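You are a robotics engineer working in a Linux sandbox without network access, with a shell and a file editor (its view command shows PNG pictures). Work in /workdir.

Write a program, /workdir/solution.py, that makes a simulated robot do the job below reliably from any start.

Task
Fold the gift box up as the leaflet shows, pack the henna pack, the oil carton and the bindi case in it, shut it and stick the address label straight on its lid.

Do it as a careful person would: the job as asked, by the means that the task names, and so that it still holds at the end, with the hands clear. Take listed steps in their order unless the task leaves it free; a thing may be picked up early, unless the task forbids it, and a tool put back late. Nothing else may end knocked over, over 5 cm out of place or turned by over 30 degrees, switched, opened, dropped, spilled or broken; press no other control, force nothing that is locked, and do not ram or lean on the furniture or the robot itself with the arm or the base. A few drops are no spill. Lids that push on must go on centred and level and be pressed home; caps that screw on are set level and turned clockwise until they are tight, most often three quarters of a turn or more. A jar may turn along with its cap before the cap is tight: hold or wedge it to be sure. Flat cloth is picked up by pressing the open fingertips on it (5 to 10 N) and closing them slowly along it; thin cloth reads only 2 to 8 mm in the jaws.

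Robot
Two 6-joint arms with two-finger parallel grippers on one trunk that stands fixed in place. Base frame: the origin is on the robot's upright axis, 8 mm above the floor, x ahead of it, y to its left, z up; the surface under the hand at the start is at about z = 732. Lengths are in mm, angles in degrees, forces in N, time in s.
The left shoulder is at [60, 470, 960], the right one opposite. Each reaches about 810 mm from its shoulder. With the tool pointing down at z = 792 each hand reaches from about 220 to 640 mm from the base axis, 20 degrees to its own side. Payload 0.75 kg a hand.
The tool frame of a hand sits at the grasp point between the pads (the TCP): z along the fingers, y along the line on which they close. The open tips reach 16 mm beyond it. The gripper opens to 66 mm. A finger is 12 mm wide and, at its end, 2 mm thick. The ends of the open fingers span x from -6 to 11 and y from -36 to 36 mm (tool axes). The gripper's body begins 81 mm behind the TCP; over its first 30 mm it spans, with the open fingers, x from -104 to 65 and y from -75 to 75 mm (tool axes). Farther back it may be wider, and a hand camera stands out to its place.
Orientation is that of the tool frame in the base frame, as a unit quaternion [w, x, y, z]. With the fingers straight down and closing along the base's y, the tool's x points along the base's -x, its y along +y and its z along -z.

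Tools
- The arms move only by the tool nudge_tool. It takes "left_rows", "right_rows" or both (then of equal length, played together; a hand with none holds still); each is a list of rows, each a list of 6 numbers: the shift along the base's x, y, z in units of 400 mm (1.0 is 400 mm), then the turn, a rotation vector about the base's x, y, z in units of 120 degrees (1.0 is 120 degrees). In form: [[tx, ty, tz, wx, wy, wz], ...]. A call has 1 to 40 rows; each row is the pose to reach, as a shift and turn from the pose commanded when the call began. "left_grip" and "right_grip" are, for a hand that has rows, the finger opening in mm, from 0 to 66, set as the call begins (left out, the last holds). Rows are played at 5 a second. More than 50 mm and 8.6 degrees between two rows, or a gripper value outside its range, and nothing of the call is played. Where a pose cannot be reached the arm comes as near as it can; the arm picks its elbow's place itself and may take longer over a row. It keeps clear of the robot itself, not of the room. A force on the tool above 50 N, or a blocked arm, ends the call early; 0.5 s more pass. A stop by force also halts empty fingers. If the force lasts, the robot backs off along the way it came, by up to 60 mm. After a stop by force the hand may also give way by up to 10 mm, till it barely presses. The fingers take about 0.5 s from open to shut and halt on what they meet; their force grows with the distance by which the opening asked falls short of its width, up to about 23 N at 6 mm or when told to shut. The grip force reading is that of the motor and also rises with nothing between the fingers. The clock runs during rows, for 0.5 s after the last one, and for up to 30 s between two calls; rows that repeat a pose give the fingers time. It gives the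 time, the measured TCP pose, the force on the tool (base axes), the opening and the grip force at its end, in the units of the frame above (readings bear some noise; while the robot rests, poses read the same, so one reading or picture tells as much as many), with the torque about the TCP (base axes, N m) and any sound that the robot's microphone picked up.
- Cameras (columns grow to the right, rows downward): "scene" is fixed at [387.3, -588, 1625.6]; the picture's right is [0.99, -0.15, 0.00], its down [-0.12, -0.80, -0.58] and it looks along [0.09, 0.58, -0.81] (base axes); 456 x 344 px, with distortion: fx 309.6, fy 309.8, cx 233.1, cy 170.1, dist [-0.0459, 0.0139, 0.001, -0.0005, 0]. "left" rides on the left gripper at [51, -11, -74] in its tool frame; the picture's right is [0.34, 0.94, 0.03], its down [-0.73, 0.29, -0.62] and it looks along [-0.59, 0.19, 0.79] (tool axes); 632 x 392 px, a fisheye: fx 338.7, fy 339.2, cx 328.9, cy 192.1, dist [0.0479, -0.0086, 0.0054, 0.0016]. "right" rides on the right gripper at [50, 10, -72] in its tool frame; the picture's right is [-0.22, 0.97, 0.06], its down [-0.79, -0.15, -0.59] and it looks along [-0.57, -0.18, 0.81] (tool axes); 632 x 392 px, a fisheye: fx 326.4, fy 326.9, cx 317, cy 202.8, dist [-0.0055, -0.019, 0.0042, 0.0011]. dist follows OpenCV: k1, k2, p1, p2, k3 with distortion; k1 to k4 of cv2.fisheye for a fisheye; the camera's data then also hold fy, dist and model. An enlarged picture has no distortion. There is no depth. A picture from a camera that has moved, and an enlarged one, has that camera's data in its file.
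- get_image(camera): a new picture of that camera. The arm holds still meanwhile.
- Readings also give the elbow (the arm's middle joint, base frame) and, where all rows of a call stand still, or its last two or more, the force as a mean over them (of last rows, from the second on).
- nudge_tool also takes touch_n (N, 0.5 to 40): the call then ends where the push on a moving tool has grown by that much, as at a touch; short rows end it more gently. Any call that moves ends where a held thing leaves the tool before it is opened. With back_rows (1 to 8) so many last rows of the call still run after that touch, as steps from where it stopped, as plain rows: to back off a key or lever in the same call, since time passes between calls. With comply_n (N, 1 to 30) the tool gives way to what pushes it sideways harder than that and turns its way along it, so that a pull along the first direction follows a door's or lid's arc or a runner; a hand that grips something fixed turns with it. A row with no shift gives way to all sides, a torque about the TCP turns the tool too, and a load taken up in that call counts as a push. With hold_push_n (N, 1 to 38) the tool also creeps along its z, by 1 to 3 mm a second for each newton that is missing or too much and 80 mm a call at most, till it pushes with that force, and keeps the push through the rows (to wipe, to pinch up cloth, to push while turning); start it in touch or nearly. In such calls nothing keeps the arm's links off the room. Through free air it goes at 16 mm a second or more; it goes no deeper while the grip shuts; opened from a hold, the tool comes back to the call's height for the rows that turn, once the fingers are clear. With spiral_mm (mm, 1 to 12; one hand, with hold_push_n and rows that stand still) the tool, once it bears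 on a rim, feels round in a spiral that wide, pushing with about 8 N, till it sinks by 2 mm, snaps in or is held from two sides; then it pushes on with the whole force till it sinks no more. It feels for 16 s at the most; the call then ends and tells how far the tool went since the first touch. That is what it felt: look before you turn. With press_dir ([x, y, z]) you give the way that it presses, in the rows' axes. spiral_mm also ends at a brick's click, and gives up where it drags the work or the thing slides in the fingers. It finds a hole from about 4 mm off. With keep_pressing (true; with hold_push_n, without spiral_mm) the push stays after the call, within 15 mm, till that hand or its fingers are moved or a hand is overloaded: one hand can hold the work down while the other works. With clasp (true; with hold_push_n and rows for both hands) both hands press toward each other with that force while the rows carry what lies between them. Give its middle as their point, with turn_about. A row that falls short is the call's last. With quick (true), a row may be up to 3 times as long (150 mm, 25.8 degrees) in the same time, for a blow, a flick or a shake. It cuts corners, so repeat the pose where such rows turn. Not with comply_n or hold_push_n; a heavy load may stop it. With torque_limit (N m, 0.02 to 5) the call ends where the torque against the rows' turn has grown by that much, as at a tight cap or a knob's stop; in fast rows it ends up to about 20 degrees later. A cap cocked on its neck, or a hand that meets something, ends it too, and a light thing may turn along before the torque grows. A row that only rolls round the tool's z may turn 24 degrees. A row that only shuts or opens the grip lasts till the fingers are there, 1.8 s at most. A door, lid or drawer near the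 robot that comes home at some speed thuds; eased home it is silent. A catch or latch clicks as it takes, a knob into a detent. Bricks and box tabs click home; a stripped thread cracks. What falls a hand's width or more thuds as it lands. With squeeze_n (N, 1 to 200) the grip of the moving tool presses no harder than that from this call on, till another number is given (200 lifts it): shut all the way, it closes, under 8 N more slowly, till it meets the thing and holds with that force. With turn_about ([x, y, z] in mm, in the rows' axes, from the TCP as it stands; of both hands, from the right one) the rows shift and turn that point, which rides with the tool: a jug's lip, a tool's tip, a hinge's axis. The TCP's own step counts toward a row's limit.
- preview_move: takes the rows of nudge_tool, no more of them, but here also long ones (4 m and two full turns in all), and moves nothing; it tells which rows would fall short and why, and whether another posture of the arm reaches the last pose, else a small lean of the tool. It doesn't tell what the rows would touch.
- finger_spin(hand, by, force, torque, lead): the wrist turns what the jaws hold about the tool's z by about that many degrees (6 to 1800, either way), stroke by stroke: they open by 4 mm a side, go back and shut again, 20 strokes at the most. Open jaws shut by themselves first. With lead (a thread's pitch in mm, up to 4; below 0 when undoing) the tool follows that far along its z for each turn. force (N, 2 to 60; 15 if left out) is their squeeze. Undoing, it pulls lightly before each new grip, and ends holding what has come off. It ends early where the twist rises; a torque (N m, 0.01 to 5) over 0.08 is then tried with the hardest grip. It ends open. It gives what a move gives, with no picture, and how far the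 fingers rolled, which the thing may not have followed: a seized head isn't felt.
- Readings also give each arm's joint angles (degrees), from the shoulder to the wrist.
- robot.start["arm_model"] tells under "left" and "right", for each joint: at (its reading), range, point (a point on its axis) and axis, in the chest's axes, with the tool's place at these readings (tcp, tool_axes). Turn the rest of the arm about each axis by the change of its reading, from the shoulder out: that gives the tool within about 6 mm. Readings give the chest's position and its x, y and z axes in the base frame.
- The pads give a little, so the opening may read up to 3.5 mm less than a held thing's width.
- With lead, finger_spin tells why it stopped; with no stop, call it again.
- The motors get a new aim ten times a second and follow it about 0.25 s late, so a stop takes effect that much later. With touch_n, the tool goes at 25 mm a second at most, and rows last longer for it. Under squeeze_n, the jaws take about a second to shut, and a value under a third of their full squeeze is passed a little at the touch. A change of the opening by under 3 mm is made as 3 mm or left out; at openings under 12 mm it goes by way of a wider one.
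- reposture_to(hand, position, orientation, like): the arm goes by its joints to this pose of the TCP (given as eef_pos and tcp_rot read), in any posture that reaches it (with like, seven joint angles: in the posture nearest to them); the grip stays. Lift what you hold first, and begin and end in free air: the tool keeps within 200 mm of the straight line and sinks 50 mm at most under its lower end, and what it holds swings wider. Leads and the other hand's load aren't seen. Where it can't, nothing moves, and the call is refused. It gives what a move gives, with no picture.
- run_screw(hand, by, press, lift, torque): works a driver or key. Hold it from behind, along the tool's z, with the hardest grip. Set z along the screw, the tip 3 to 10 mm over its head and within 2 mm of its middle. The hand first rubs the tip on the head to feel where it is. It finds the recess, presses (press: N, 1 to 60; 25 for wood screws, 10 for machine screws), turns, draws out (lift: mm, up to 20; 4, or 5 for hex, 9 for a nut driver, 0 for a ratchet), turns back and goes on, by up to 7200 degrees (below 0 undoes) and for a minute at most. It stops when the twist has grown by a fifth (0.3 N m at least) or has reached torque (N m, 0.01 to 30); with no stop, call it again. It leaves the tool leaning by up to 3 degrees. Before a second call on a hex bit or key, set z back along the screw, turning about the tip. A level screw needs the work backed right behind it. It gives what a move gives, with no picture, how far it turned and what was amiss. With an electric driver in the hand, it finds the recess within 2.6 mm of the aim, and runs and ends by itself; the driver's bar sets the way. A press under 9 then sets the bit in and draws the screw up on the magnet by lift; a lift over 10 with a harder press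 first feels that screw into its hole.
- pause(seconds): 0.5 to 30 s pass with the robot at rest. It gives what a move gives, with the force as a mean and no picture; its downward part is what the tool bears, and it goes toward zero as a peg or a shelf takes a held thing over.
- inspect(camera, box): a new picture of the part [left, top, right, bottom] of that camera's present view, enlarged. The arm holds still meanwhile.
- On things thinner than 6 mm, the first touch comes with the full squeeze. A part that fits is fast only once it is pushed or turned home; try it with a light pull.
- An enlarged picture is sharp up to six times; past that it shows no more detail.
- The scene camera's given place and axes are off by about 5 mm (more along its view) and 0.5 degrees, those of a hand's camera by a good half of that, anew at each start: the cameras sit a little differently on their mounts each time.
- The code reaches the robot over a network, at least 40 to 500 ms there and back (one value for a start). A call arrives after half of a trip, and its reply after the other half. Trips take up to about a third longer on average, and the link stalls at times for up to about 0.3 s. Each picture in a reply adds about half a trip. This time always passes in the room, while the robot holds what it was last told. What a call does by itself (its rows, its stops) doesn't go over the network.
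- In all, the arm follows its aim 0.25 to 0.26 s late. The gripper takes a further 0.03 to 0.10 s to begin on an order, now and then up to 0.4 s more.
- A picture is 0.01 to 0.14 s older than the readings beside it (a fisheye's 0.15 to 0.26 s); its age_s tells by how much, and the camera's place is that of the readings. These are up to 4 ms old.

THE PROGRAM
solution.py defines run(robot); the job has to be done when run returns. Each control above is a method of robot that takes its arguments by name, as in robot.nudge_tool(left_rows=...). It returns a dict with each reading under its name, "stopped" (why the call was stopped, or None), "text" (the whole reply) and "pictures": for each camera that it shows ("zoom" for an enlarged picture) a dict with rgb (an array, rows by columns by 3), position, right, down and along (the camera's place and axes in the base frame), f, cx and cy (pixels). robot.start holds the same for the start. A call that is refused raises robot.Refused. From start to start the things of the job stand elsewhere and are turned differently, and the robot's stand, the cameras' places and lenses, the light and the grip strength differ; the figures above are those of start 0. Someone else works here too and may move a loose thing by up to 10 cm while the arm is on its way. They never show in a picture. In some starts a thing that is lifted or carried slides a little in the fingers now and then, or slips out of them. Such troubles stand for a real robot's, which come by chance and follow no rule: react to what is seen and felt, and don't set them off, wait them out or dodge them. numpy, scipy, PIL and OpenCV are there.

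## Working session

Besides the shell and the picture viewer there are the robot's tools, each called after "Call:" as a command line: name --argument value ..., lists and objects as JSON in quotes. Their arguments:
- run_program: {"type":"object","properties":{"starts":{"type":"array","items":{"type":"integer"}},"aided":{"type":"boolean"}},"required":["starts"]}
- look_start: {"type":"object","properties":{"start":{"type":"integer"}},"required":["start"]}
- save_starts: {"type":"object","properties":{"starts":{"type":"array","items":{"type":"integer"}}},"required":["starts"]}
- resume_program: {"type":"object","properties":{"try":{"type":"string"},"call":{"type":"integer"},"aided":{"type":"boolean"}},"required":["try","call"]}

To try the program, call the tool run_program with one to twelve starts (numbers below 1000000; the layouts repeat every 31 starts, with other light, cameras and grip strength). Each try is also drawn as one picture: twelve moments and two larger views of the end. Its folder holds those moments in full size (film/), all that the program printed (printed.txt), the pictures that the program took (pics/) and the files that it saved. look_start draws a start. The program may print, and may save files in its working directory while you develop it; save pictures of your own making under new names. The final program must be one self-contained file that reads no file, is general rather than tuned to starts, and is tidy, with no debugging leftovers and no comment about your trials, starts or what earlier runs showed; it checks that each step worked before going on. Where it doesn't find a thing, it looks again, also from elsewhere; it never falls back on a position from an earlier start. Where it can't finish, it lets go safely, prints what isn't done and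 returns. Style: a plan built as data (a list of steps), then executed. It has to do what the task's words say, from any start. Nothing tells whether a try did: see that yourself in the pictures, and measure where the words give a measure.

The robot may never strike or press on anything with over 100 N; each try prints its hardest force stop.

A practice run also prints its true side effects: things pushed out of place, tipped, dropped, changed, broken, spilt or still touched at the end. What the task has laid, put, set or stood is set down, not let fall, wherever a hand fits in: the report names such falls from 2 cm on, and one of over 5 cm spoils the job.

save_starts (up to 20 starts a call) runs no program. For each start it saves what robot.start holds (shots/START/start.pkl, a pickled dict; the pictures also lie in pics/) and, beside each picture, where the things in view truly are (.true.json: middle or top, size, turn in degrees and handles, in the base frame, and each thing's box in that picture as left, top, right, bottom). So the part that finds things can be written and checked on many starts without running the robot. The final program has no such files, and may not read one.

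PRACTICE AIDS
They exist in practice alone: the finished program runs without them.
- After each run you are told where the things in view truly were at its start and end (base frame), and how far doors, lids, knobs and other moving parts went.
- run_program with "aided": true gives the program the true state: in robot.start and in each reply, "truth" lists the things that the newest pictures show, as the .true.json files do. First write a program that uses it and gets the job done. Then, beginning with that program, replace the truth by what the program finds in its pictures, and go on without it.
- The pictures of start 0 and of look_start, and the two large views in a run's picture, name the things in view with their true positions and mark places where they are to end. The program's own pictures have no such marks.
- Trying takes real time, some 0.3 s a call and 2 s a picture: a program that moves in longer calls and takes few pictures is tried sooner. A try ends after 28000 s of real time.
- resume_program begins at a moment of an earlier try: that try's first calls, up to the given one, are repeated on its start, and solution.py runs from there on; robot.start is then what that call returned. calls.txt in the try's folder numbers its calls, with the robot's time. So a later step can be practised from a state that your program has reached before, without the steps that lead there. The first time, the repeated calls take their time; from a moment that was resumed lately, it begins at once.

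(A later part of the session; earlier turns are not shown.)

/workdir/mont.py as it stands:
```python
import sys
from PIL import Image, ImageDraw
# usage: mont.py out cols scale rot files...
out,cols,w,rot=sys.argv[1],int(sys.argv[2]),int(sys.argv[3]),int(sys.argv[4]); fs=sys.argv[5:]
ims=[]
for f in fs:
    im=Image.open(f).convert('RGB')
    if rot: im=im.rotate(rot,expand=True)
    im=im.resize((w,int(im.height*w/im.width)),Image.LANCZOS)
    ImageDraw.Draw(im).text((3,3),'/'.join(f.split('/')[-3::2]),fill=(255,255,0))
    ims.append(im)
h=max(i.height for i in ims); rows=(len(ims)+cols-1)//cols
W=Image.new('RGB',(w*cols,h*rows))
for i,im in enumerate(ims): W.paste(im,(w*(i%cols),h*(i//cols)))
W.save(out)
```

```bash
cd /workdir && cat src/20_motion* && cat src/65_label*
```

```text
# ---------------------------------------------------------------- motion

# Boxes round the fingers, the rail, the camera, its mount and the wrist, in the fingertips' frame.
HAND_PARTS = np.array([((-19, -50, -40), (16, 50, 0)), ((-29, -61, -90), (27, 61, -40)), ((-38, -78, -120), (20, 78, -90)),
                       ((35, -30, -125), (65, 30, -86)), ((-110, -24, -155), (-40, 24, -110)), ((-32, -32, -245), (32, 32, -120))])
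BODY = np.array([(x, y, z) for y in range(-660, 661, 15)
                 for x, z in ((80, 888), (110, 888), (140, 888), (171, 888), (171, 860), (171, 830), (171, 800))], float)


def clearance(tip, points, load=0.0):
    """How far a hand, with a load of that length across its fingertips, keeps from the nearest of some points."""
    parts = np.concatenate([HAND_PARTS, [((-load / 2 - 5, -25, -30), (load / 2 + 5, 25, 20))]]) if load else HAND_PARTS
    points = apply(invert(tip), points)[:, None]
    return np.maximum(parts[:, 0] - points, points - parts[:, 1]).max(-1).min()


def finger_shapes(width):
    """Points round each finger, in the fingertips' frame."""
    ends = [[(x, y + width / 2, z) for x in xs for y in (-1, thick)] for xs, thick, z in (((-6, 11), 3, 1), ((-25, 19), 24, -55))]
    points = np.linspace(*ends, 5).reshape(-1, 3)
    return points, points * (1, -1, 1)


class Arm:
    """One arm: where its fingertips truly are, and what to command to get them somewhere."""

    SAG = vec(0, -0.15, -0.13, -0.55, -0.4, 0)
    FRICTION = vec(0.28, 0.7, 0.38, 0.1, 0.1, 0.3)
    COMPLIANCE = vec(0.6, 0.21, 0.26, 0.85, 0.5, 1.5)
    push = np.zeros(3)
    lead = np.zeros(6)
    trims = 12

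    def __init__(self, hand, reply):
        self.hand = hand
        self.offset, self.flex, self.shift = np.zeros(6), np.zeros(6), np.zeros(3)
        self.sag, self.friction = self.SAG.copy(), self.FRICTION.copy()
        self.heading = np.zeros(6)
        self.history = []
        self.read(reply)
        self.aim = self.q.copy()
        self.command = forward(hand, self.motor_angles(self.q, self.heading))[0], DOWN

    def read(self, reply):
        self.q = inverse(self.hand, read_pose(reply, self.hand))
        self.width = reply[self.hand + "_width"]

    def tip_at(self, q):
        p, r = forward(self.hand, q + self.offset + self.flex * gravity_load(self.hand, q))
        return p + self.shift + TCP_TO_TIP * r[:, 2], r

    @property
    def tip(self):
        return self.tip_at(self.q)

    @property
    def goal(self):
        return self.tip_at(self.aim)

    def joints_for(self, tip):
        q = inverse(self.hand, (tip[0] - self.shift - TCP_TO_TIP * tip[1][:, 2], tip[1])) - self.offset
        return q - self.flex * gravity_load(self.hand, q - self.flex * gravity_load(self.hand, q))

    def reaches(self, tip, margin=0.0):
        q = self.joints_for(tip)
        return bool(np.all(q > JOINT_LOW + margin) and np.all(q < JOINT_HIGH - margin))

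    def within_reach(self, tip):
        """A pose itself or, if it lies just past a joint's limit, its place at the nearest attitude that the arm can take."""
        def misfit(q):
            position, rotation = self.tip_at(q)
            return np.r_[10 * (position - tip[0]), turn_of(rotation @ tip[1].T)]

        if self.reaches(tip):
            return tip
        limits = JOINT_LOW + 0.1, JOINT_HIGH - 0.1
        fit = least_squares(misfit, np.clip(self.joints_for(tip), *limits), bounds=limits, max_nfev=30)
        if np.linalg.norm(fit.fun) > 6:
            raise Failed(f"the {self.hand} hand cannot reach along its path")
        return self.tip_at(fit.x)

    def way(self, a, b):
        """The pose at each share of the straight way between two, and the turn on it: the long way round if the wrist must unwind."""
        joints = np.array([self.joints_for(blend(a, b, share)) for share in np.linspace(0, 1, 5)])
        first, change = joints[0], joints[-1] - joints[0]
        if np.abs(np.diff(joints[:, 5])).max() < 180:
            return lambda share: blend(a, b, share), np.linalg.norm(turn_of(b[1] @ a[1].T))
        return lambda share: (blend(a, b, share)[0], self.tip_at(first + share * change)[1]), np.abs(change).sum()

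    def motor_angles(self, q, heading):
        return q + self.sag * gravity_load(self.hand, q) + self.friction * heading

    def rows_for(self, steps):
        """Rows that lead the joints by their sag, their friction and the push wanted at each pose."""
        origin, rows = self.command, []
        for tip, self.push in steps:
            q = self.joints_for(tip)
            _, points, axes = chain(self.hand, q)
            lead = self.COMPLIANCE * np.sum(np.cross(tip[0] - points, self.push) * axes, 1) / 1000
            self.heading = np.clip(self.heading + (q + lead - self.aim - self.lead) / 0.1, -1, 1)
            self.aim, self.lead = q, lead
            wanted = forward(self.hand, self.motor_angles(q, self.heading) + lead)
            stride = np.linalg.norm(wanted[0] - self.command[0]) / 48, np.linalg.norm(turn_of(wanted[1] @ self.command[1].T)) / 8.3
            self.command = blend(self.command, wanted, 1 / max(1, *stride))
            rows.append(np.r_[(self.command[0] - origin[0]) / 400, turn_of(self.command[1] @ origin[1].T) / 120].tolist())
        return rows

    def halt(self):
        """After a stop the robot commands the pose at which the arm stays where it is."""
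        self.command = forward(self.hand, self.q + 0.85 * self.sag * gravity_load(self.hand, self.q))
        self.aim, self.push, self.lead, self.heading, self.trims = self.q, np.zeros(3), np.zeros(6), np.zeros(6), 1

    def trim(self):
        """After a move through free air: correct the command's zero by the running mean of the misses."""
        implied = forward(self.hand, self.motor_angles(self.q, self.heading))
        self.trims = self.trims + 1 if np.linalg.norm(implied[0] - self.command[0]) < 6 else 1
        self.command = blend(self.command, implied, 1 / self.trims)

    def remember(self):
        self.history.append((self.command, self.q, self.heading, gravity_load(self.hand, self.q)))

    def learn_servo(self):
        """Fit sag, friction and the command's zero to the moves remembered in free air."""
        spread = np.r_[[6.0] * 3, [0.3] * 3, 0.001, 0.02, 0.02, 0.1, 0.1, 0.001, 0.3 * self.FRICTION]

        def misfit(x):
            errors = [inverse(self.hand, (p + x[:3], r @ matrix_of(x[3:6]))) - q
                      - (self.SAG + x[6:12]) * load - (self.FRICTION + x[12:]) * heading
                      for (p, r), q, heading, load in self.history]
            return np.r_[(np.array(errors) / vec(0.08, 0.2, 0.2, 0.2, 0.2, 0.2)).ravel(), x / spread]

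        x = least_squares(misfit, np.zeros(18), loss="soft_l1", max_nfev=8).x
        self.command = self.command[0] + x[:3], self.command[1] @ matrix_of(x[3:6])
        self.sag, self.friction = self.SAG + x[6:12], self.FRICTION + x[12:]
        self.history = []


class Rig:
    """Both arms, the cameras and the microphone."""

    heard_click = False
    stops = 0

    def __init__(self, robot):
        self.robot = robot
        self.reply = robot.start
        self.arms = {hand: Arm(hand, robot.start) for hand in HANDS}
        self.mounts = {hand: compose(invert(self.arms[hand].tip), camera_pose(robot.start["pictures"][hand]))
                       for hand in HANDS}
        self.given_mounts = dict(self.mounts)

    def spread(self, paths, speed):
        """Each hand's waypoints as one (pose, push) for each row."""
        tips = {hand: [(self.arms[hand].goal, self.arms[hand].push)] for hand in paths}
        for leg in range(max(len(path) for path in paths.values())):
            legs, count = {}, 1
            for hand, path in paths.items():
                start, before = tips[hand][-1]
                *end, push = (*path[min(leg, len(path) - 1)], np.zeros(3))[:3]
                way, turn = self.arms[hand].way(start, end)
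                legs[hand] = way, before, push - before
                count = max(count, np.linalg.norm(end[0] - start[0]) / min(speed / 5, 32), turn / min(speed / 10, 5.5),
                            np.linalg.norm(push - before) / 5)
            shares = np.linspace(0, 1, int(np.ceil(count - 1e-3)) + 1)[1:]
            for hand, (way, before, change) in legs.items():
                tips[hand] += [(self.arms[hand].within_reach(way(share)), before + share * change) for share in shares]
        return {hand: poses[1:] for hand, poses in tips.items()}

    def move(self, paths, speed=100.0, grips=None, dwell=0, **options):
        """Lead the fingertips through (position, rotation[, push]) at `speed` mm/s; two paths go in step."""
        tips = {hand: poses + poses[-1:] * dwell for hand, poses in self.spread(paths, speed).items()}
        for first in range(0, len(next(iter(tips.values()))), 40):
            call = {hand + "_rows": self.arms[hand].rows_for(poses[first:first + 40]) for hand, poses in tips.items()}
            call.update({hand + "_grip": float(width) for hand, width in (grips or {}).items() if first == 0})
            self.play(dict(call, **options))
            if self.reply["stopped"]:
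                rest = {hand: [(*arm.goal, arm.push)] for hand, arm in self.arms.items()}
                for arm in self.arms.values():
                    arm.halt()
                if "left the tool" not in self.reply["stopped"]:
                    self.stops += 1
                    raise Failed("a hand ran into something")
                row = first + int(re.search(r"\d+", self.reply["stopped"]).group())
                rest.update({hand: [(*pose, push) for pose, push in poses[min(row, len(poses)) - 1:]] for hand, poses in tips.items()})
                return self.move(rest, speed, grips, **options)

    def would_reach(self, hand, pose):
        """Ask the robot whether a hand can go straight to a pose."""
        arm = copy.copy(self.arms[hand])
        if not arm.reaches(pose[:2], 2):
            return False
        rows = arm.rows_for(self.spread({hand: [pose]}, 150)[hand])
        return "fall short" not in self.robot.preview_move(**{hand + "_rows": rows})["text"]

    def play(self, call):
        self.reply = self.robot.nudge_tool(**call)
        for arm in self.arms.values():
            arm.read(self.reply)
        self.heard_click |= "click" in self.reply["text"]
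        if "out of reach" in self.reply["text"]:
            raise Failed("a pose was out of reach")

    def grip(self, hand, width, **options):
        self.move({hand: [(*self.arms[hand].goal, self.arms[hand].push)]}, grips={hand: width}, dwell=3, **options)
        return self.arms[hand].width

    def look(self, camera):
        picture = self.robot.get_image(camera=camera)["pictures"][camera]
        pose = compose(self.arms[camera].tip, self.mounts[camera]) if camera in HANDS else camera_pose(picture)
        view = View(picture, pose)
        for arm in self.arms.values():
            for finger in finger_shapes(arm.width):
                view.hide(apply(arm.tip, finger))
        return view


    # ------------------------------------------------------------ the label

    @staticmethod
    def hook(point, lean, width=66, angle=0):
        """The nearer fingertip under the label's end. Till the label has risen, the other finger must stay above the feeder."""
        depth = np.interp(angle, (25, 58), (min(10, 66 * sin(lean) - 3), 10))
        return at(point, attitude(lean, 0, -90), (2, -width / 2, -depth))

    def go_over_label(self):
        """Gives the frame of the feeder's edge, and the most that the robot's body lets the hand lean there."""
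        edge = compose(self.find(LABEL).pose, (vec(-15, 0, 0), np.eye(3)))
        self.travel("right", self.placed("right", self.hook((-20, 0, 45), 9), edge), 105)
        hooks = {lean: self.placed("right", self.hook((-34, 0, 0), lean), edge) for lean in (15, 12, 9, 7)}
        return edge, next((lean for lean, pose in hooks.items() if self.rig.would_reach("right", pose)), 5)

    def nudge_feeder(self, edge):
        """Ease the feeder 3 cm away from the robot's body, by its front edge beside the label."""
        def spot(x, z, force=0.0):
            return at((x, np.copysign(48, yaw_of(edge)), z), attitude(-10, 0, -90), (2, 0, 0), (force, 0, force / 6))

        self.feeder_nudged = True
        self.move("right", [spot(-22, 45)], grip=0, dwell=2, frame=edge)
        self.move("right", [spot(-22, -15), spot(-10, -15), spot(-8, -15, 11), spot(22, -15, 11)], 25, frame=edge)
        self.move("right", [spot(18, -13), spot(12, -4), spot(12, 45)], 40, frame=edge)

    def peel_label(self):
        """Hook the label's free end upward with one fingertip, pinch it and peel it off the feeder."""
        self.rest(HANDS)
        hinge, (edge, lean) = Hinge((0, 0, 0), (-1, 0, 0)), self.go_over_label()
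        if lean < 9 and not self.feeder_nudged:
            self.nudge_feeder(edge)
            edge, lean = self.go_over_label()
        self.move("right", [self.hook((-31, 0, z), lean) for z in (25, 1)], 60, dwell=1, frame=edge)
        self.move("right", [self.hook(hinge.behind(a, 23 - a / 40, 0), lean, 66, a) for a in sweep(0, 58)], 25, dwell=1, frame=edge)
        for width, dwell in ((44, 0), (22, 0), (0, 4)):
            self.move("right", [self.hook(hinge.behind(58, 21.5, 0), lean, width, 58)], 55, width, dwell, edge)
        self.move("right", [self.hook(point, lean, 0, 58) for point in ((0, 0, 45), (15, 0, 75), (25, 0, 110))], 30, frame=edge)

    def holds_label(self):
        """Hold the label aslant over the lid, and see with the other hand's camera how it sits in the fingers."""
        self.things.pop(LABEL, None)
        over = self.placed("right", at((0, 0, LID_HEIGHT + 58), attitude(42, 0, -90)))
        self.travel("right", over, 150)
        self.rig.move({"right": [over]}, dwell=1)
        guess = Block(LABEL, (apply(self.arms["right"].tip, (2, 0, 22.6)), self.box[1] @ ry(48)), USUAL_SIZES[LABEL])
        views = []
        for point, r in (((45, 105, 140), attitude(-12, 25, -105)), ((90, 85, 150), attitude(-12, 18, -130))):
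            self.move("left", [at(point, r)], 150, grip=66, dwell=1)
            views.append(self.rig.look("left"))
        self.stand_by("left")
        label, shares = fit_block(views, guess, (4, 4, 1, 0.01, 4, 8, 0.01, 0.01, 0.01), (30, 20, 12, 8, 5, 4))
        log('  in hand', shares, apply(invert(guess.pose), label.pose[0]), turn_of(guess.pose[1].T @ label.pose[1]))  # DEV
        if shares.mean() > 0.42:
            self.things[LABEL] = label
        return LABEL in self.things

    def stick_label(self):
        """Set the label's far end on the lid, lay it down, pin that end, let go and press the rest on."""
        hinge, (centre, axes) = Hinge((LID_MIDDLE + 37, 0, LID_HEIGHT), (-1, 0, 0)), self.things[LABEL].pose
        pinch, r = self.unplaced("right", self.arms["right"].tip, (centre, axes))
        r = ry(48) @ rz(atan2(r[1, 2], r[0, 2])) @ ry(-48) @ attitude(42, 0, -90)
        path = [hinge.behind(a, 39 - pinch[0] - (48 - a) / 20, 0) + (0, pinch[1], 0) for a in sweep(48, 8)]
        self.move("right", [at(point, r) for point in [path[0] + 8 * UP] + path], 30)
        pressing, edge = attitude(-10, 55, -90), (10, 0, 0)

        def press(x, above=0.0, force=0.0):
            return at((LID_MIDDLE + x, 0, LID_HEIGHT + above), pressing, edge, -force * UP)

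        self.move("left", [at((25, 120, 130), pressing, edge), press(27, 10)], 140, grip=0)
        self.move("left", [press(27), press(27, 0, 7)], 30, dwell=2)
        self.move("right", [at(path[-1], r, (0, -5, 0))], 30, grip=10, dwell=2)
        self.move("right", [at(path[-1] + shift, r, (0, -5, 0)) for shift in ((-20, 0, 6), (-25, 20, 40))], 35)
        self.stand_by("right")
        for x in sweep(32, -32, 13):
            self.move("left", [press(x, 12), press(x), press(x, 0, 6), press(x, 0, 6), press(x), press(x, 12)], 40)

    def label_sits(self):
        """Whether the label is seen to lie straight in the middle of the lid."""
        self.survey({"lid": 91})
        self.rest("right")
        views = list(itertools.islice(self.look_round("left", apply(self.box, (LID_MIDDLE, 0, LID_HEIGHT)), 210), 2))
        guess = search_block(views, LABEL, USUAL_SIZES[LABEL], self.box[0][2] + LID_HEIGHT, self.box[0], 60)
        label, shares = fit_block(views, guess, (4, 4, 1, 1, 2, 5, 0.01, 0.01, 0.01), (6, 4, 4))
        position, _ = pose = compose(invert(self.box), label.pose)
        log('  label', shares, position, yaw_of(pose))  # DEV
        return shares.mean() > 0.5 and np.hypot(position[0] - LID_MIDDLE, position[1]) < 15 and abs(wrap(yaw_of(pose), 180)) < 8
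```

```bash
cd /workdir && cat src/50_job* && cat src/70_plan* && cat dev/full.py
```

```text
# ---------------------------------------------------------------- moves in the box's frame

MIRROR = {"left": np.eye(3), "right": np.diag([1.0, -1, 1])}
NO_PUSH = (0, 0, 0)
GRASP_HEIGHT = 5.0
GENTLE_GRIP = 3.5
KEPT_SHARE = 0.6  # of the angle at which a crease was held
LID_MIDDLE, LID_HEIGHT = 2.0, 52.5


def attitude(back=0.0, out=0.0, roll=0.0):
    """A left hand that leans toward the box's front and to its own side.

    At roll 0 it closes along y, at roll -90 along x with its camera on the outer side.
    """
    return matrix_of([-out, -back, 0]) @ rz(roll) @ DOWN


def at(point, rotation, finger=(0, 0, 0), push=NO_PUSH):
    """The waypoint that puts a spot on the fingertips at a point, pushing there."""
    return vec(*point) - rotation @ vec(*finger), rotation, vec(*push)


def nearer_hand(pose):
    return "left" if pose[0][1] > 0 else "right"


def each(hands):
    return (hands,) if hands in HANDS else hands


def sweep(first, last, step=10.0):
    return np.linspace(first, last, int(np.ceil(abs(last - first) / step)) + 1)


class Hinge:
    """A crease through a point; its panel points one way when flat and another when folded square."""

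    def __init__(self, point, flat, square=(0, 0, 1)):
        self.point, self.flat, self.square = vec(*point), vec(*flat), vec(*square)

    def along(self, angle):
        return self.flat * cos(angle) + self.square * sin(angle)

    def onward(self, angle):
        return self.along(angle + 90)

    def behind(self, angle, radius, depth=CARD / 2):
        return self.point + radius * self.along(angle) - depth * self.onward(angle)


class Job:
    """The robot at work. Waypoints are written for the left hand and mirrored for the right one."""

    def __init__(self, rig):
        self.rig, self.arms = rig, rig.arms
        self.box = self.first_place = None
        self.angles = dict.fromkeys(PANELS, 0.0)
        self.things = {}
        self.clicked = set()
        self.slides, self.stroke_length, self.firmness = 0, np.inf, 1.0
        self.clings = self.pressed_home = self.feeder_nudged = False

    @property
    def near(self):
        return nearer_hand(self.box)

    def placed(self, hand, waypoint, frame=None):
        m, frame, (position, rotation, push) = MIRROR[hand], frame or self.box, waypoint
        return *compose(frame, (m @ position, m @ rotation @ m)), frame[1] @ m @ push

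    def move(self, hands, path, speed=100.0, grip=None, dwell=0, frame=None, **options):
        """Follow waypoints. A hand that holds the box down braces it against the other hand's push."""
        paths = {hand: [self.placed(hand, waypoint, frame) for waypoint in path] for hand in each(hands)}
        grips = None if grip is None else dict.fromkeys(paths, grip)
        for hand, arm in self.arms.items():
            if hand not in paths and arm.push[2] < -20:
                paths[hand] = [(*arm.goal, vec(*-0.7 * push[:2], arm.push[2])) for _, _, push in paths[OTHER[hand]]]
        self.rig.move(paths, speed, grips, dwell, **options)

    def unplaced(self, hand, pose, frame=None):
        m, (position, rotation) = MIRROR[hand], compose(invert(frame or self.box), pose)
        return m @ position, m @ rotation @ m

    def where(self, hand, finger=(0, 0, 0)):
        return apply(self.unplaced(hand, self.arms[hand].tip), finger)

    def wait(self, seconds):
        self.rig.robot.pause(seconds=seconds)

    def rise(self, hand, height):
        position, rotation = self.unplaced(hand, self.arms[hand].goal)
        if position[2] < height:
            self.move(hand, [at(position, rotation), at((*position[:2], height), rotation)], 120)

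    def hover(self, hand, point, rotation, dwell=0):
        """Go to a pose in free air, shifted clear of the robot's body if need be."""
        while clearance(self.placed(hand, at(point, rotation))[:2], BODY) < 5:
            point = point + vec(5, 0, 3)
        self.move(hand, [at(point, rotation)], 150, dwell=dwell)

    def stand_by(self, hand, roll=-90):
        self.rise(hand, 75)
        self.hover(hand, (-15, 175, 125), attitude(10, 20, roll))
        self.arms[hand].trim()

    def is_free(self, hand, tip):
        return self.arms[hand].reaches(tip, 4) and clearance(tip, BODY) > 13

    def can_follow(self, hand, path, frame=None):
        return all(self.is_free(hand, self.placed(hand, waypoint, frame)[:2]) for waypoint in path)

    def obstacles(self):
        """Points on the robot's body and on the box."""
        poses = panel_poses(self.angles).values()
        return np.vstack([BODY] + [apply(compose(self.box, pose), points[::2]) for pose, (points, _) in zip(poses, Edges.RIMS)])

    def travel(self, hand, target, height, grip=None, load=0.0):
        """Go by the joints from above where the hand is to above a pose, over whatever is in the way."""
        arm, top, obstacles = self.arms[hand], self.box[0][2] + height, self.obstacles()
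        ends = [arm.joints_for((vec(*position[:2], max(position[2], top)), rotation)) for position, rotation in (arm.goal, target[:2])]
        path = [arm.tip_at(q) for q in np.linspace(*ends, int(np.abs(ends[1] - ends[0]).max() / 5) + 2)]
        for position, rotation in path:
            position[2] = max(position[2], top)
            while clearance((position, rotation), obstacles, load) < 10:
                position[2] += 10
        for (position, rotation), z in zip(path, ndi.maximum_filter1d([position[2] for position, _ in path], 3)):
            if arm.reaches((vec(*position[:2], z), rotation), 1):
                position[2] = z
        self.rig.move({hand: path}, 160, None if grip is None else {hand: grip})

    def rest(self, hands):
        for hand in each(hands):
            self.travel(hand, rest_pose(hand), 110)

    def draw_back(self):
        """Let go, and take each hand out of the work along its fingers."""
        for hand, arm in self.arms.items():
            position, rotation = arm.tip
            for distance, grips in ((3, None), (4, {hand: min(66, arm.width + 20)}), (45, None)):
                pose = position - distance * rotation[:, 2], rotation
                if arm.reaches(pose):
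                    self.rig.move({hand: [pose]}, 60, grips, 1, squeeze_n=200)


# ---------------------------------------------------------------- the plan

Step = collections.namedtuple("Step", "title action check tries needs", defaults=(3, None))


def make_plan(job):
    def find(name):
        return Step(f"find the {name}", lambda: job.find(name), lambda: name in job.things, 2)

    def place(title, needs):
        return Step(f"make room to {title}", lambda: job.make_room(needs), lambda: not job.better_place(needs), 8)

    def fold(title, action, angle, slack, *panels, needs=None):
        return Step(title, action, lambda: job.stands(dict.fromkeys(panels, angle), slack), 5, needs)

    def ears(side):
        return fold(f"fold in the {side} ears", lambda: job.fold_ears(side), 96, 16, f"{side} back ear", f"{side} front ear")

    def wing(side):
        return fold(f"crease the lid's {side} wing", lambda: job.crease_wing(side), 92, 14, f"{side} wing", needs=FOR_SHUTTING)

    def pack(name, *slot):
        return Step(f"pack the {name}", lambda: job.pack(name, slot), lambda: job.packed(name), 5, FOR_PACKING)

    return [
        Step("find the flat box", job.calibrate, lambda: job.box is not None),
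        find(BOARD),
        find(LABEL),
        place("fold", FOR_FOLDING),
        fold("raise the front wall", job.raise_front, 42, 25, "front"),
        fold("crease the front wall", job.crease_front, 84, 16, "front"),
        fold("raise the back wall", job.raise_back, 62, 22, "back"),
        fold("crease the back wall", job.crease_back, 84, 16, "back"),
        ears("left"),
        ears("right"),
        fold("square the front and back walls", job.square_walls, 86, 12, "front", "back"),
        fold("raise the right side wall", lambda: job.raise_side("right"), 48, 20, "right outer"),
        Step("roll in the right side wall", job.roll_right_side, lambda: job.side_locked("right")),
        place("fold the left side wall", FOR_LEFT_WALL),
        fold("raise the left side wall", lambda: job.raise_side("left"), 48, 20, "left outer"),
        Step("roll in the left side wall", job.roll_left_side, lambda: job.side_locked("left")),
        fold("press the side walls home", lambda: job.pin_wall(HANDS), 90, 13, "left outer", "right outer"),
        place("pack", FOR_PACKING),
        pack(HENNA, 29, 0, -90, 28, 0),
        pack(OIL, -2, -34, -90, 11, 0),
        pack(BINDI, -19, 38, -180, -7, 12),
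        place("shut the lid", FOR_SHUTTING),
        fold("bend the lid's wings", job.bend_wings, 76, 15, "left wing", "right wing", needs=FOR_SHUTTING),
        wing("left"),
        wing("right"),
        fold("bend the tuck flap", job.bend_flap, 60, 16, "flap", needs=FOR_SHUTTING),
        Step("shut the lid", job.shut_lid, job.is_shut, 2),
        Step("peel the label off its feeder", job.peel_label, job.holds_label),
        Step("stick the label on the lid", job.stick_label, job.label_sits, 1),
    ]


def carry_out(job, step):
    for _ in range(step.tries):
        try:
            if step.needs and job.better_place(step.needs):
                job.make_room(step.needs)
            step.action()
        except Failed as trouble:
            print(f"Trouble at '{step.title}': {trouble}.")
            log('TROUBLE', traceback.format_exc())  # DEV
            job.draw_back()
        if step.check():
            return
        log('CHECK FAILED', step.title)  # DEV
    raise Failed("its check failed")


def run(robot):
    job = Job(Rig(robot))
    plan = make_plan(job)
    try:
        while plan:
            carry_out(job, plan[0])
            plan.pop(0)
        print("The box is folded, packed, shut and labelled.")
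    except (Failed, robot.Refused) as trouble:
        print(f"Could not {plan[0].title}: {trouble}. Not done: {'; '.join(step.title for step in plan)}.")
        with contextlib.suppress(Failed, robot.Refused):
            job.draw_back()
    if job.box:
        with contextlib.suppress(Failed, robot.Refused):
            job.rest(HANDS)
FIRST,STOP=None,{}
def tbox(): return true_box(Dev.truth,Dev.fresh,Dev.truth['gift box']['centre'][2]-1.5)
_survey=Job.survey
def _s(job,expected):
    q=Dev.quiet; Dev.quiet=True
    try: return _survey(job,expected)
    finally:
        Dev.quiet=q
        if 'gift box' in Dev.truth:
            b,A=tbox(); b=compose(job.G,b)
            log('  seen',job.box[0][:2].round(),'%.1f'%yaw_of(job.box),'err',(job.box[0]-b[0])[:2].round(1),'%.1f'%(yaw_of(job.box)-yaw_of(b)),' '.join('%s %.0f/%.0f'%(SHORT[TNAME[k]],v,A.get(k,-99)) for k,v in job.angles.items() if k in TNAME and (k in expected or abs(v-A.get(k,v))>4)))
        else: log('  seen',job.box[0][:2].round(),'%.1f'%yaw_of(job.box),' '.join('%s %.0f'%(SHORT[TNAME[k]],v) for k,v in job.angles.items() if k in expected or k in('front','back','lid')))
Job.survey=_s
_find=Job.find
def _f(job,name):
    q=Dev.quiet; Dev.quiet=True
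    try: b=_find(job,name)
    finally: Dev.quiet=q
    if name in Dev.truth:
        t=true_block(name); p=compose(job.G,t.pose); log('  found',name,'err',apply(invert(p),b.pose[0]).round(1),'%.1f'%wrap(yaw_of(b.pose)-yaw_of(p),180),(b.size-t.size).round(1))
    return b
Job.find=_f
def experiment(job):
    plan=make_plan(job); Dev.quiet=not hasattr(job,'step')
    for i in range(getattr(job,'step',0) if FIRST is None else FIRST,STOP.get(getattr(job,"step",0),len(plan))):
        job.step=i; checkpoint('s%d'%i); log('####',i,plan[i].title)
        try: carry_out(job,plan[i])
        except Failed as e:
            log('FAILED',i,traceback.format_exc()); print('FAILED',i,e)
            if job.box: snap('failed')
            return
        if i==0:
            Dev.quiet=False
            if Dev.truth: job.G=compose(job.box,invert(tbox()[0]))
    job.step=i+1; checkpoint('s%d'%(i+1)); snap('end'); job.rest(HANDS); print('OK')
```

```bash
cd /workdir && ./V 109_start58 27 | cut -c1-260 | head -60; echo ------; ./V 109_start55 27 | cut -c1-260 | head -50
```

```text
#### 27 peel the label off its feeder
#692 L [-67 375 260] e[-1.5 -0.7 1.4] F[4 -1 2] w66 | B=91 Lbe=90 Rbe=89 
#693 R [-34 -384 260] e[1.5 1.4 2.7] F[4 2 1] w66 |  
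  match address label [0.9] [78.57 56.83  0.2 ]
  found address label err [ 1.7 -0.6 -4.7] 0.1 [0.6 1.8 0.2]
#700 R [-121 -451 134] e[1.5 0.9 2.5] F[2 2 0] w66 |  
#705 R [-130 -392 116] e[-0.7 -0.7 0.8] F[-3 -2 -0] w0 |  
#706 R [-91 -413 56] e[-30.2 16.5 3.1] F[-0 2 4] w0 |  ['stops so far: 1, the hardest at 55 N', 'stopped in row 24 (right hand): the force on the tool passed its limit']
TROUBLE Traceback (most recent call last):
<run_path>.Failed: a hand ran into something
#707 L [-69 375 265] e[-0 -0.1 -0.4] F[1 -0 -3] w66 |  
#708 L [-69 375 266] e[-0.3 -0.1 0.8] F[1 -1 -3] w66 |  
#709 L [-69 375 307] e[-0.2 -0.1 2.2] F[0 -0 -2] w66 |  
#710 R [-121 -396 62] e[1 -0.7 0 ] F[-1 1 -4] w0 |  
#711 R [-120 -397 63] e[-6.4 3 1.6] F[-10 5 4] w17 |  
#712 R [-111 -400 103] e[0.5 -0.9 0.3] F[-0 1 -3] w20 |  
#713 R [-0 -0 151] e[0.2 -1 -0.9] F[-1 -6 0] w20 |  
#714 R [-0 -0 110] e[0.4 -0.2 1.1] F[0 1 2] w20 |  
#715 L [45 105 140] e[0.7 0.7 1 ] F[-6 4 1] w66 |  
#717 L [90 85 150] e[0.3 0.5 1.7] F[-7 5 0] w66 |  
#719 L [-15 175 125] e[0 -0.8 0.5] F[5 -2 -1] w66 |  
  in hand [0.2  0.22] [14.24 -1.44  0.14] [-0.   -1.58 -0.52]
CHECK FAILED peel the label off its feeder
#720 L [-67 375 260] e[-0.1 -1.1 0.8] F[4 -2 1] w66 |  
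#721 R [-34 -384 260] e[1.9 0.1 0.3] F[4 2 1] w20 |  
#722 R [-34 -384 260] e[1.6 0.2 0.3] F[4 1 2] w20 |  
#723 R [-115 -348 290] e[1.3 -0.7 -0.8] F[-3 -3 -2] w66 |  
#725 R [14 -342 290] e[2 -0.4 -1.7] F[-4 -2 -2] w66 |  
#727 R [-109 -445 200] e[0.7 0.2 0.4] F[4 -0 0] w66 |  
#728 R [-109 -445 189] e[-0.3 -0.4 -2.4] F[1 2 2] w66 |  
#730 R [-117 -373 162] e[1 -1 -0.4] F[-3 -3 1] w66 |  
#731 R [-117 -373 158] e[1.5 -0.6 0.1] F[0 0 2] w66 |  
  match address label [0.99] [79.46 56.62  0.2 ]
  found address label err [ 0.7 -0.3 -3.7] 0.3 [1.5 1.6 0.2]
#733 R [-119 -451 135] e[1.5 -0.4 0.3] F[3 2 -0] w66 |  
#738 R [-130 -445 73] e[-0.1 -1.3 21.9] F[1 1 2] w66 |  ['right hand out of reach, approached as far as the arm can: row 5 (row ', 'stops so far: 1, the hardest at 55 N']
TROUBLE Traceback (most recent call last):
<run_path>.Failed: a pose was out of reach
#739 L [-68 374 264] e[-0.9 0.2 1 ] F[1 1 -2] w66 |  
#740 L [-68 374 265] e[-0.8 0.2 0.6] F[1 -0 -2] w66 |  
#741 L [-68 374 306] e[-1.1 1 1.7] F[0 0 -2] w66 |  
#742 R [-130 -446 98] e[1.8 -1.3 23.6] F[-1 0 -3] w66 |  
#743 R [-130 -446 99] e[1.9 -1.4 23.8] F[-2 1 -3] w66 |  
#744 R [-133 -444 139] e[2 -1.3 23.5] F[1 -1 -2] w66 |  
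#745 R [-0 -0 159] e[1.6 -2 23.6] F[-2 -7 0] w66 |  
#746 R [-0 -0 110] e[1.6 0.4 25.6] F[0 1 2] w66 |  
#747 L [45 105 140] e[0.6 0.7 0.1] F[-6 3 -1] w66 |  
#749 L [90 85 150] e[0.3 0.6 0.6] F[-8 4 -1] w66 |  
#751 L [-15 175 125] e[1.2 0 1.3] F[4 -2 -2] w66 |  
  in hand [0.32 0.09] [  8.22 -12.92  -0.07] [  0.   -26.5   39.73]
CHECK FAILED peel the label off its feeder
#752 L [-67 375 260] e[-0.4 0.5 1 ] F[5 -2 1] w66 |  
#753 R [-34 -384 260] e[2.5 -0.3 24.6] F[4 2 0] w66 |  
#754 R [-34 -384 260] e[2 -0.8 24.6] F[4 2 2] w66 |  
#755 R [-115 -348 290] e[2.6 -1.1 21.7] F[-3 -2 -3] w66 |  
#757 R [14 -342 290] e[2.7 -0.5 21.3] F[-5 -1 -2] w66 |  
#759 R [-109 -445 200] e[3.2 -0.9 22 ] F[4 -0 0] w66 |  
#760 R [-109 -445 189] e[1.5 -1.2 20.9] F[0 0 2] w66 |  
#762 R [-117 -373 162] e[2.1 -1.7 22.7] F[-4 -3 -0] w66 |  
#763 R [-117 -373 158] e[2.3 -2.3 23 ] F[0 0 2] w66 |  
------
#### 27 peel the label off its feeder
#643 L [-61 376 263] e[-0.5 -0.5 0.5] F[4 -1 1] w66 | Lw=89 Rbe=89 
#644 R [-55 -384 263] e[-0.2 0.5 0.3] F[4 2 1] w66 |  
  match address label [1.] [78.14 55.48  0.2 ]
  found address label err [ 1.1 -0.9 -1.2] 0.1 [0.1 0.5 0.2]
#651 R [-144 -379 139] e[0.6 0.9 0.7] F[2 3 0] w66 |  
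#656 R [-170 -433 119] e[-0.5 1.1 -1.2] F[-4 2 -1] w0 |  
#657 R [-127 -424 59] e[-45 -8.5 2.2] F[1 1 2] w0 |  ['right hand out of reach, approached as far as the arm can: row 12 (row']
TROUBLE Traceback (most recent call last):
<run_path>.Failed: a pose was out of reach
#658 L [-62 376 267] e[-2 0.9 -0.8] F[1 -1 -2] w66 |  
#659 L [-62 376 268] e[-0.8 0.6 0.6] F[-0 0 -2] w66 |  
#660 L [-62 376 309] e[-1.8 1.3 0.4] F[2 2 -1] w66 |  
#661 R [-172 -433 64] e[-0.5 -0.1 -2.9] F[0 1 2] w0 |  ['right hand out of reach, approached as far as the arm can: row 1 (row ']
FAILED 27 Traceback (most recent call last):
<run_path>.Failed: a pose was out of reach
During handling of the above exception, another exception occurred:
Traceback (most recent call last):
<run_path>.Failed: a pose was out of reach
  snap 1 failed box[386, 5, 737] y0 t0 F=89? B=91? lid=91? flap=88? Lfe=89 Lbe=89? Lo=90 Lt=92 Li=87? Lw=89? Rfe=89? Rbe=89 Ro=90 Rt=95 Ri=84 Rw=90
END box[386, 5, 737] y0 t0 F=89? B=91? lid=91? flap=88? Lfe=89 Lbe=89? Lo=90 Lt=92 Li=87? Lw=89? Rfe=89? Rbe=89 Ro=90 Rt=95 Ri=84 Rw=90
```

```bash
cd /workdir && cat src/54_place*
```

```text
    # ------------------------------------------------------------ making room

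    def room(self, pose, low, high):
        """How far two sets of points in the box's frame keep from the gift board and from the label feeder."""
        board, feeder = self.things[BOARD], compose(self.things[LABEL].pose, (vec(32, 0, 0), np.eye(3)))
        return min((np.abs(apply(compose(invert(other), pose), points)) - half)[:, :2].max(1).min()
                   for other, half, points in ((board.pose, board.size / 2 + BOARD_RIM, low), (feeder, vec(71, 60, 0), high)))

    def better_place(self, needs):
        """A clearly better place for the box than its present one, or None. A blank that is hard to slide gets more leeway."""
        low, high = (np.vstack([edge_points(outline, 10)[0] * share for share in (0.6, 1)]) for outline in (needs.low, needs.high))
        footing = [(x, y, 0) for x, y in needs.footing]
        inland = np.array([rz(slant)[:, 0] for slant in sweep(-TABLE_SLANT, TABLE_SLANT, 1)]).T
        table_edges = (apply(self.first_place, edge_points(OUTLINE, 5)[0]) @ inland).min(0)

        def cost(pose):
            (x, y, _), yaw, hand = pose[0], yaw_of(pose), needs.hand or nearer_hand(pose)
            stretch = np.linalg.norm(apply(pose, MIRROR[hand] @ needs.wrist) - shoulder(hand))
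            overhang = (table_edges - apply(pose, footing) @ inland).max()
            faults = ((needs.xs[0] - x, 2.5), (x - needs.xs[1], 0.4), (needs.ys[0] - y, 1.5), (y - needs.ys[1], 1.5), (abs(y), 0.05),
                      (abs(yaw), 0.5), (abs(yaw + 2) - 6, 3), (stretch - 565, 1.5), (overhang - 3, 2.5),
                      (14 - self.room(pose, low, high), 3))
            return sum(weight * max(0, fault) for fault, weight in faults)

        places = itertools.product(range(339, 406, 6), range(-100, 101, 5), (-12, -8, -4, 0, 4))
        best = min(((vec(x, y, self.box[0][2]), rz(yaw)) for x, y, yaw in places),
                   key=lambda pose: cost(pose) + 0.1 * abs(pose[0][0] - 375))
        log('  place', best[0], round(yaw_of(best)), 'cost %.0f now %.0f' % (cost(best), cost(self.box)))  # DEV
        return best if cost(best) + 16 + (0 if self.clicked else 2 * self.slides ** 2) < cost(self.box) else None

    def make_room(self, needs):
        self.survey({})
        start, place = self.box, self.better_place(needs)
        if place:
            (self.drag_box if self.clicked else self.slide_blank)(place)
            self.survey({})
            self.clings |= apart(start, self.box) < 0.35 * apart(start, place)

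    def drag_box(self, place):
        """Draw the box to a place by a finished side wall."""
        hand = nearer_hand(blend(self.box, place, 0.5)) if "left" in self.clicked else "right"
        waypoint = self.take_wall(hand, 31)
        self.move(hand, [waypoint], 50, dwell=1, frame=place)
        self.box = place
        self.free_wall(hand)

    def slide_blank(self, place):
        """Slide the flat blank by the roomiest way: under the fingertips or, if it clings to the table, by two notches.

        Once the fingertips have dug in, the way is gone in short strokes.
        """
        start, rim = self.box, edge_points(OUTLINE, 8)[0]
        corners = [blend(start, place, 0.5)] + [(vec(a[0][0], b[0][1], a[0][2]), turned[1])
                                                for a, b in ((start, place), (place, start)) for turned in (start, place)]
        ways = [[blend(a, b, t) for a, b in ((start, corner), (corner, place)) for t in (0.25, 0.5, 0.75, 1)] for corner in corners]
        way = max(ways, key=lambda way: min(8, *(self.room(pose, rim, rim) for pose in way)))

        def spot(hand, pose, point, force):
            """The hand leans away from the body, and so that the arm stays stretched: a folded arm digs its fingertips in."""
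            point, r, _ = self.placed(hand, at(point, attitude(roll=min(70, 100 - SIDE[hand] * yaw_of(pose)))), pose)
            ray = (point - shoulder(hand)) * (1, 1, 0)
            r = matrix_of(np.interp(np.linalg.norm(ray), (510, 650, 730), (8, -29, -44)) * np.cross(UP, unit(ray))) @ r
            r = ry(np.interp(point[0], (190, 268), (36, 0))) @ r
            return at(point - min(r[2] @ (x, y, 0) for x in (-5, 10) for y in (-2, 2)) * UP, r, push=-force * UP)

        def both(spots, speed, **options):
            self.rig.move({hand: [spot(hand, *values) for values in spots] for hand in HANDS}, speed, **options)

        def stroke(first, poses):
            both([(first, landing, 0), (first, landing, force), (first, seat, force)], 30)
            both([(pose, seat, force) for pose in poses] + [(poses[-1], seat, share * force) for share in (1, 0.8, 0.6, 0.4, 0.2, 0)], 45)
            both([(poses[-1], seat + z * UP, 0) for z in (1, 2, 3, 7)], 100)

        landing, seat, force = (vec(109, 104, 0), vec(105.5, 88, 0), 5) if self.clings else (vec(30, 125, CARD), vec(30, 125, CARD), 8)
        both([(start, landing + z * UP, 0) for z in (105, 9)], 150, grips=dict.fromkeys(HANDS, 0))
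        try:
            while way:
                count = max(1, sum(apart(self.box, pose) < self.stroke_length for pose in way))
                stroke(self.box, way[:count])
                self.box, way = way[count - 1], way[count:]
        except Failed:
            self.stroke_length = min(26, 0.7 * self.stroke_length)
            raise
        both([(place, seat + 72 * UP, 0)], 100)
        self.slides += 1
```

```bash
cd /workdir && ls; ls -d runs/109* tries/109* 2>/dev/null | head -3; d=$(ls -d */109_start58); ls $d; ls $d/pics | tail -30
```

```text
D
L
R
S
V
build.py
dev
mont.py
pics
runs
shots
show.py
solution.py
src
start0
runs/109_start29
runs/109_start51
runs/109_start52
calls.txt
film
film.png
log.txt
pics
printed.txt
rec.pkl
s01_failed_s.png
solution.py
states.pkl
views.pkl
778_left.json
778_left.png
780_left.json
780_left.png
786_right.json
786_right.png
788_right.json
788_right.png
791_right.json
791_right.png
794_right.json
794_right.png
810_left.json
810_left.png
812_left.json
812_left.png
819_right.json
819_right.png
821_right.json
821_right.png
824_right.json
824_right.png
827_right.json
827_right.png
842_left.json
842_left.png
844_left.json
844_left.png
846_zoom.json
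846_zoom.png
```

```bash
cd /workdir && ls runs/109_start58/pics | grep -E '^(69|70|72|73)' | grep png; python3 mont.py /tmp/m.png 2 700 0 runs/109_start58/pics/69[5-9]_right.png runs/109_start58/pics/72[0-9]_right.png runs/109_start58/pics/732_right.png; grep -A25 -i '"label feeder\|feeder' shots/27/pics/000_scene.true.json | head -60
```

```text
704_left.png
705_right.png
707_left.png
727_left.png
728_right.png
730_left.pngTraceback (most recent call last):
  File "/workdir/mont.py", line 7, in <module>
    im=Image.open(f).convert('RGB')
       ~~~~~~~~~~^^^
    fp = builtins.open(filename, "rb")
FileNotFoundError: [Errno 2] No such file or directory: 'runs/109_start58/pics/69[5-9]_right.png'
```

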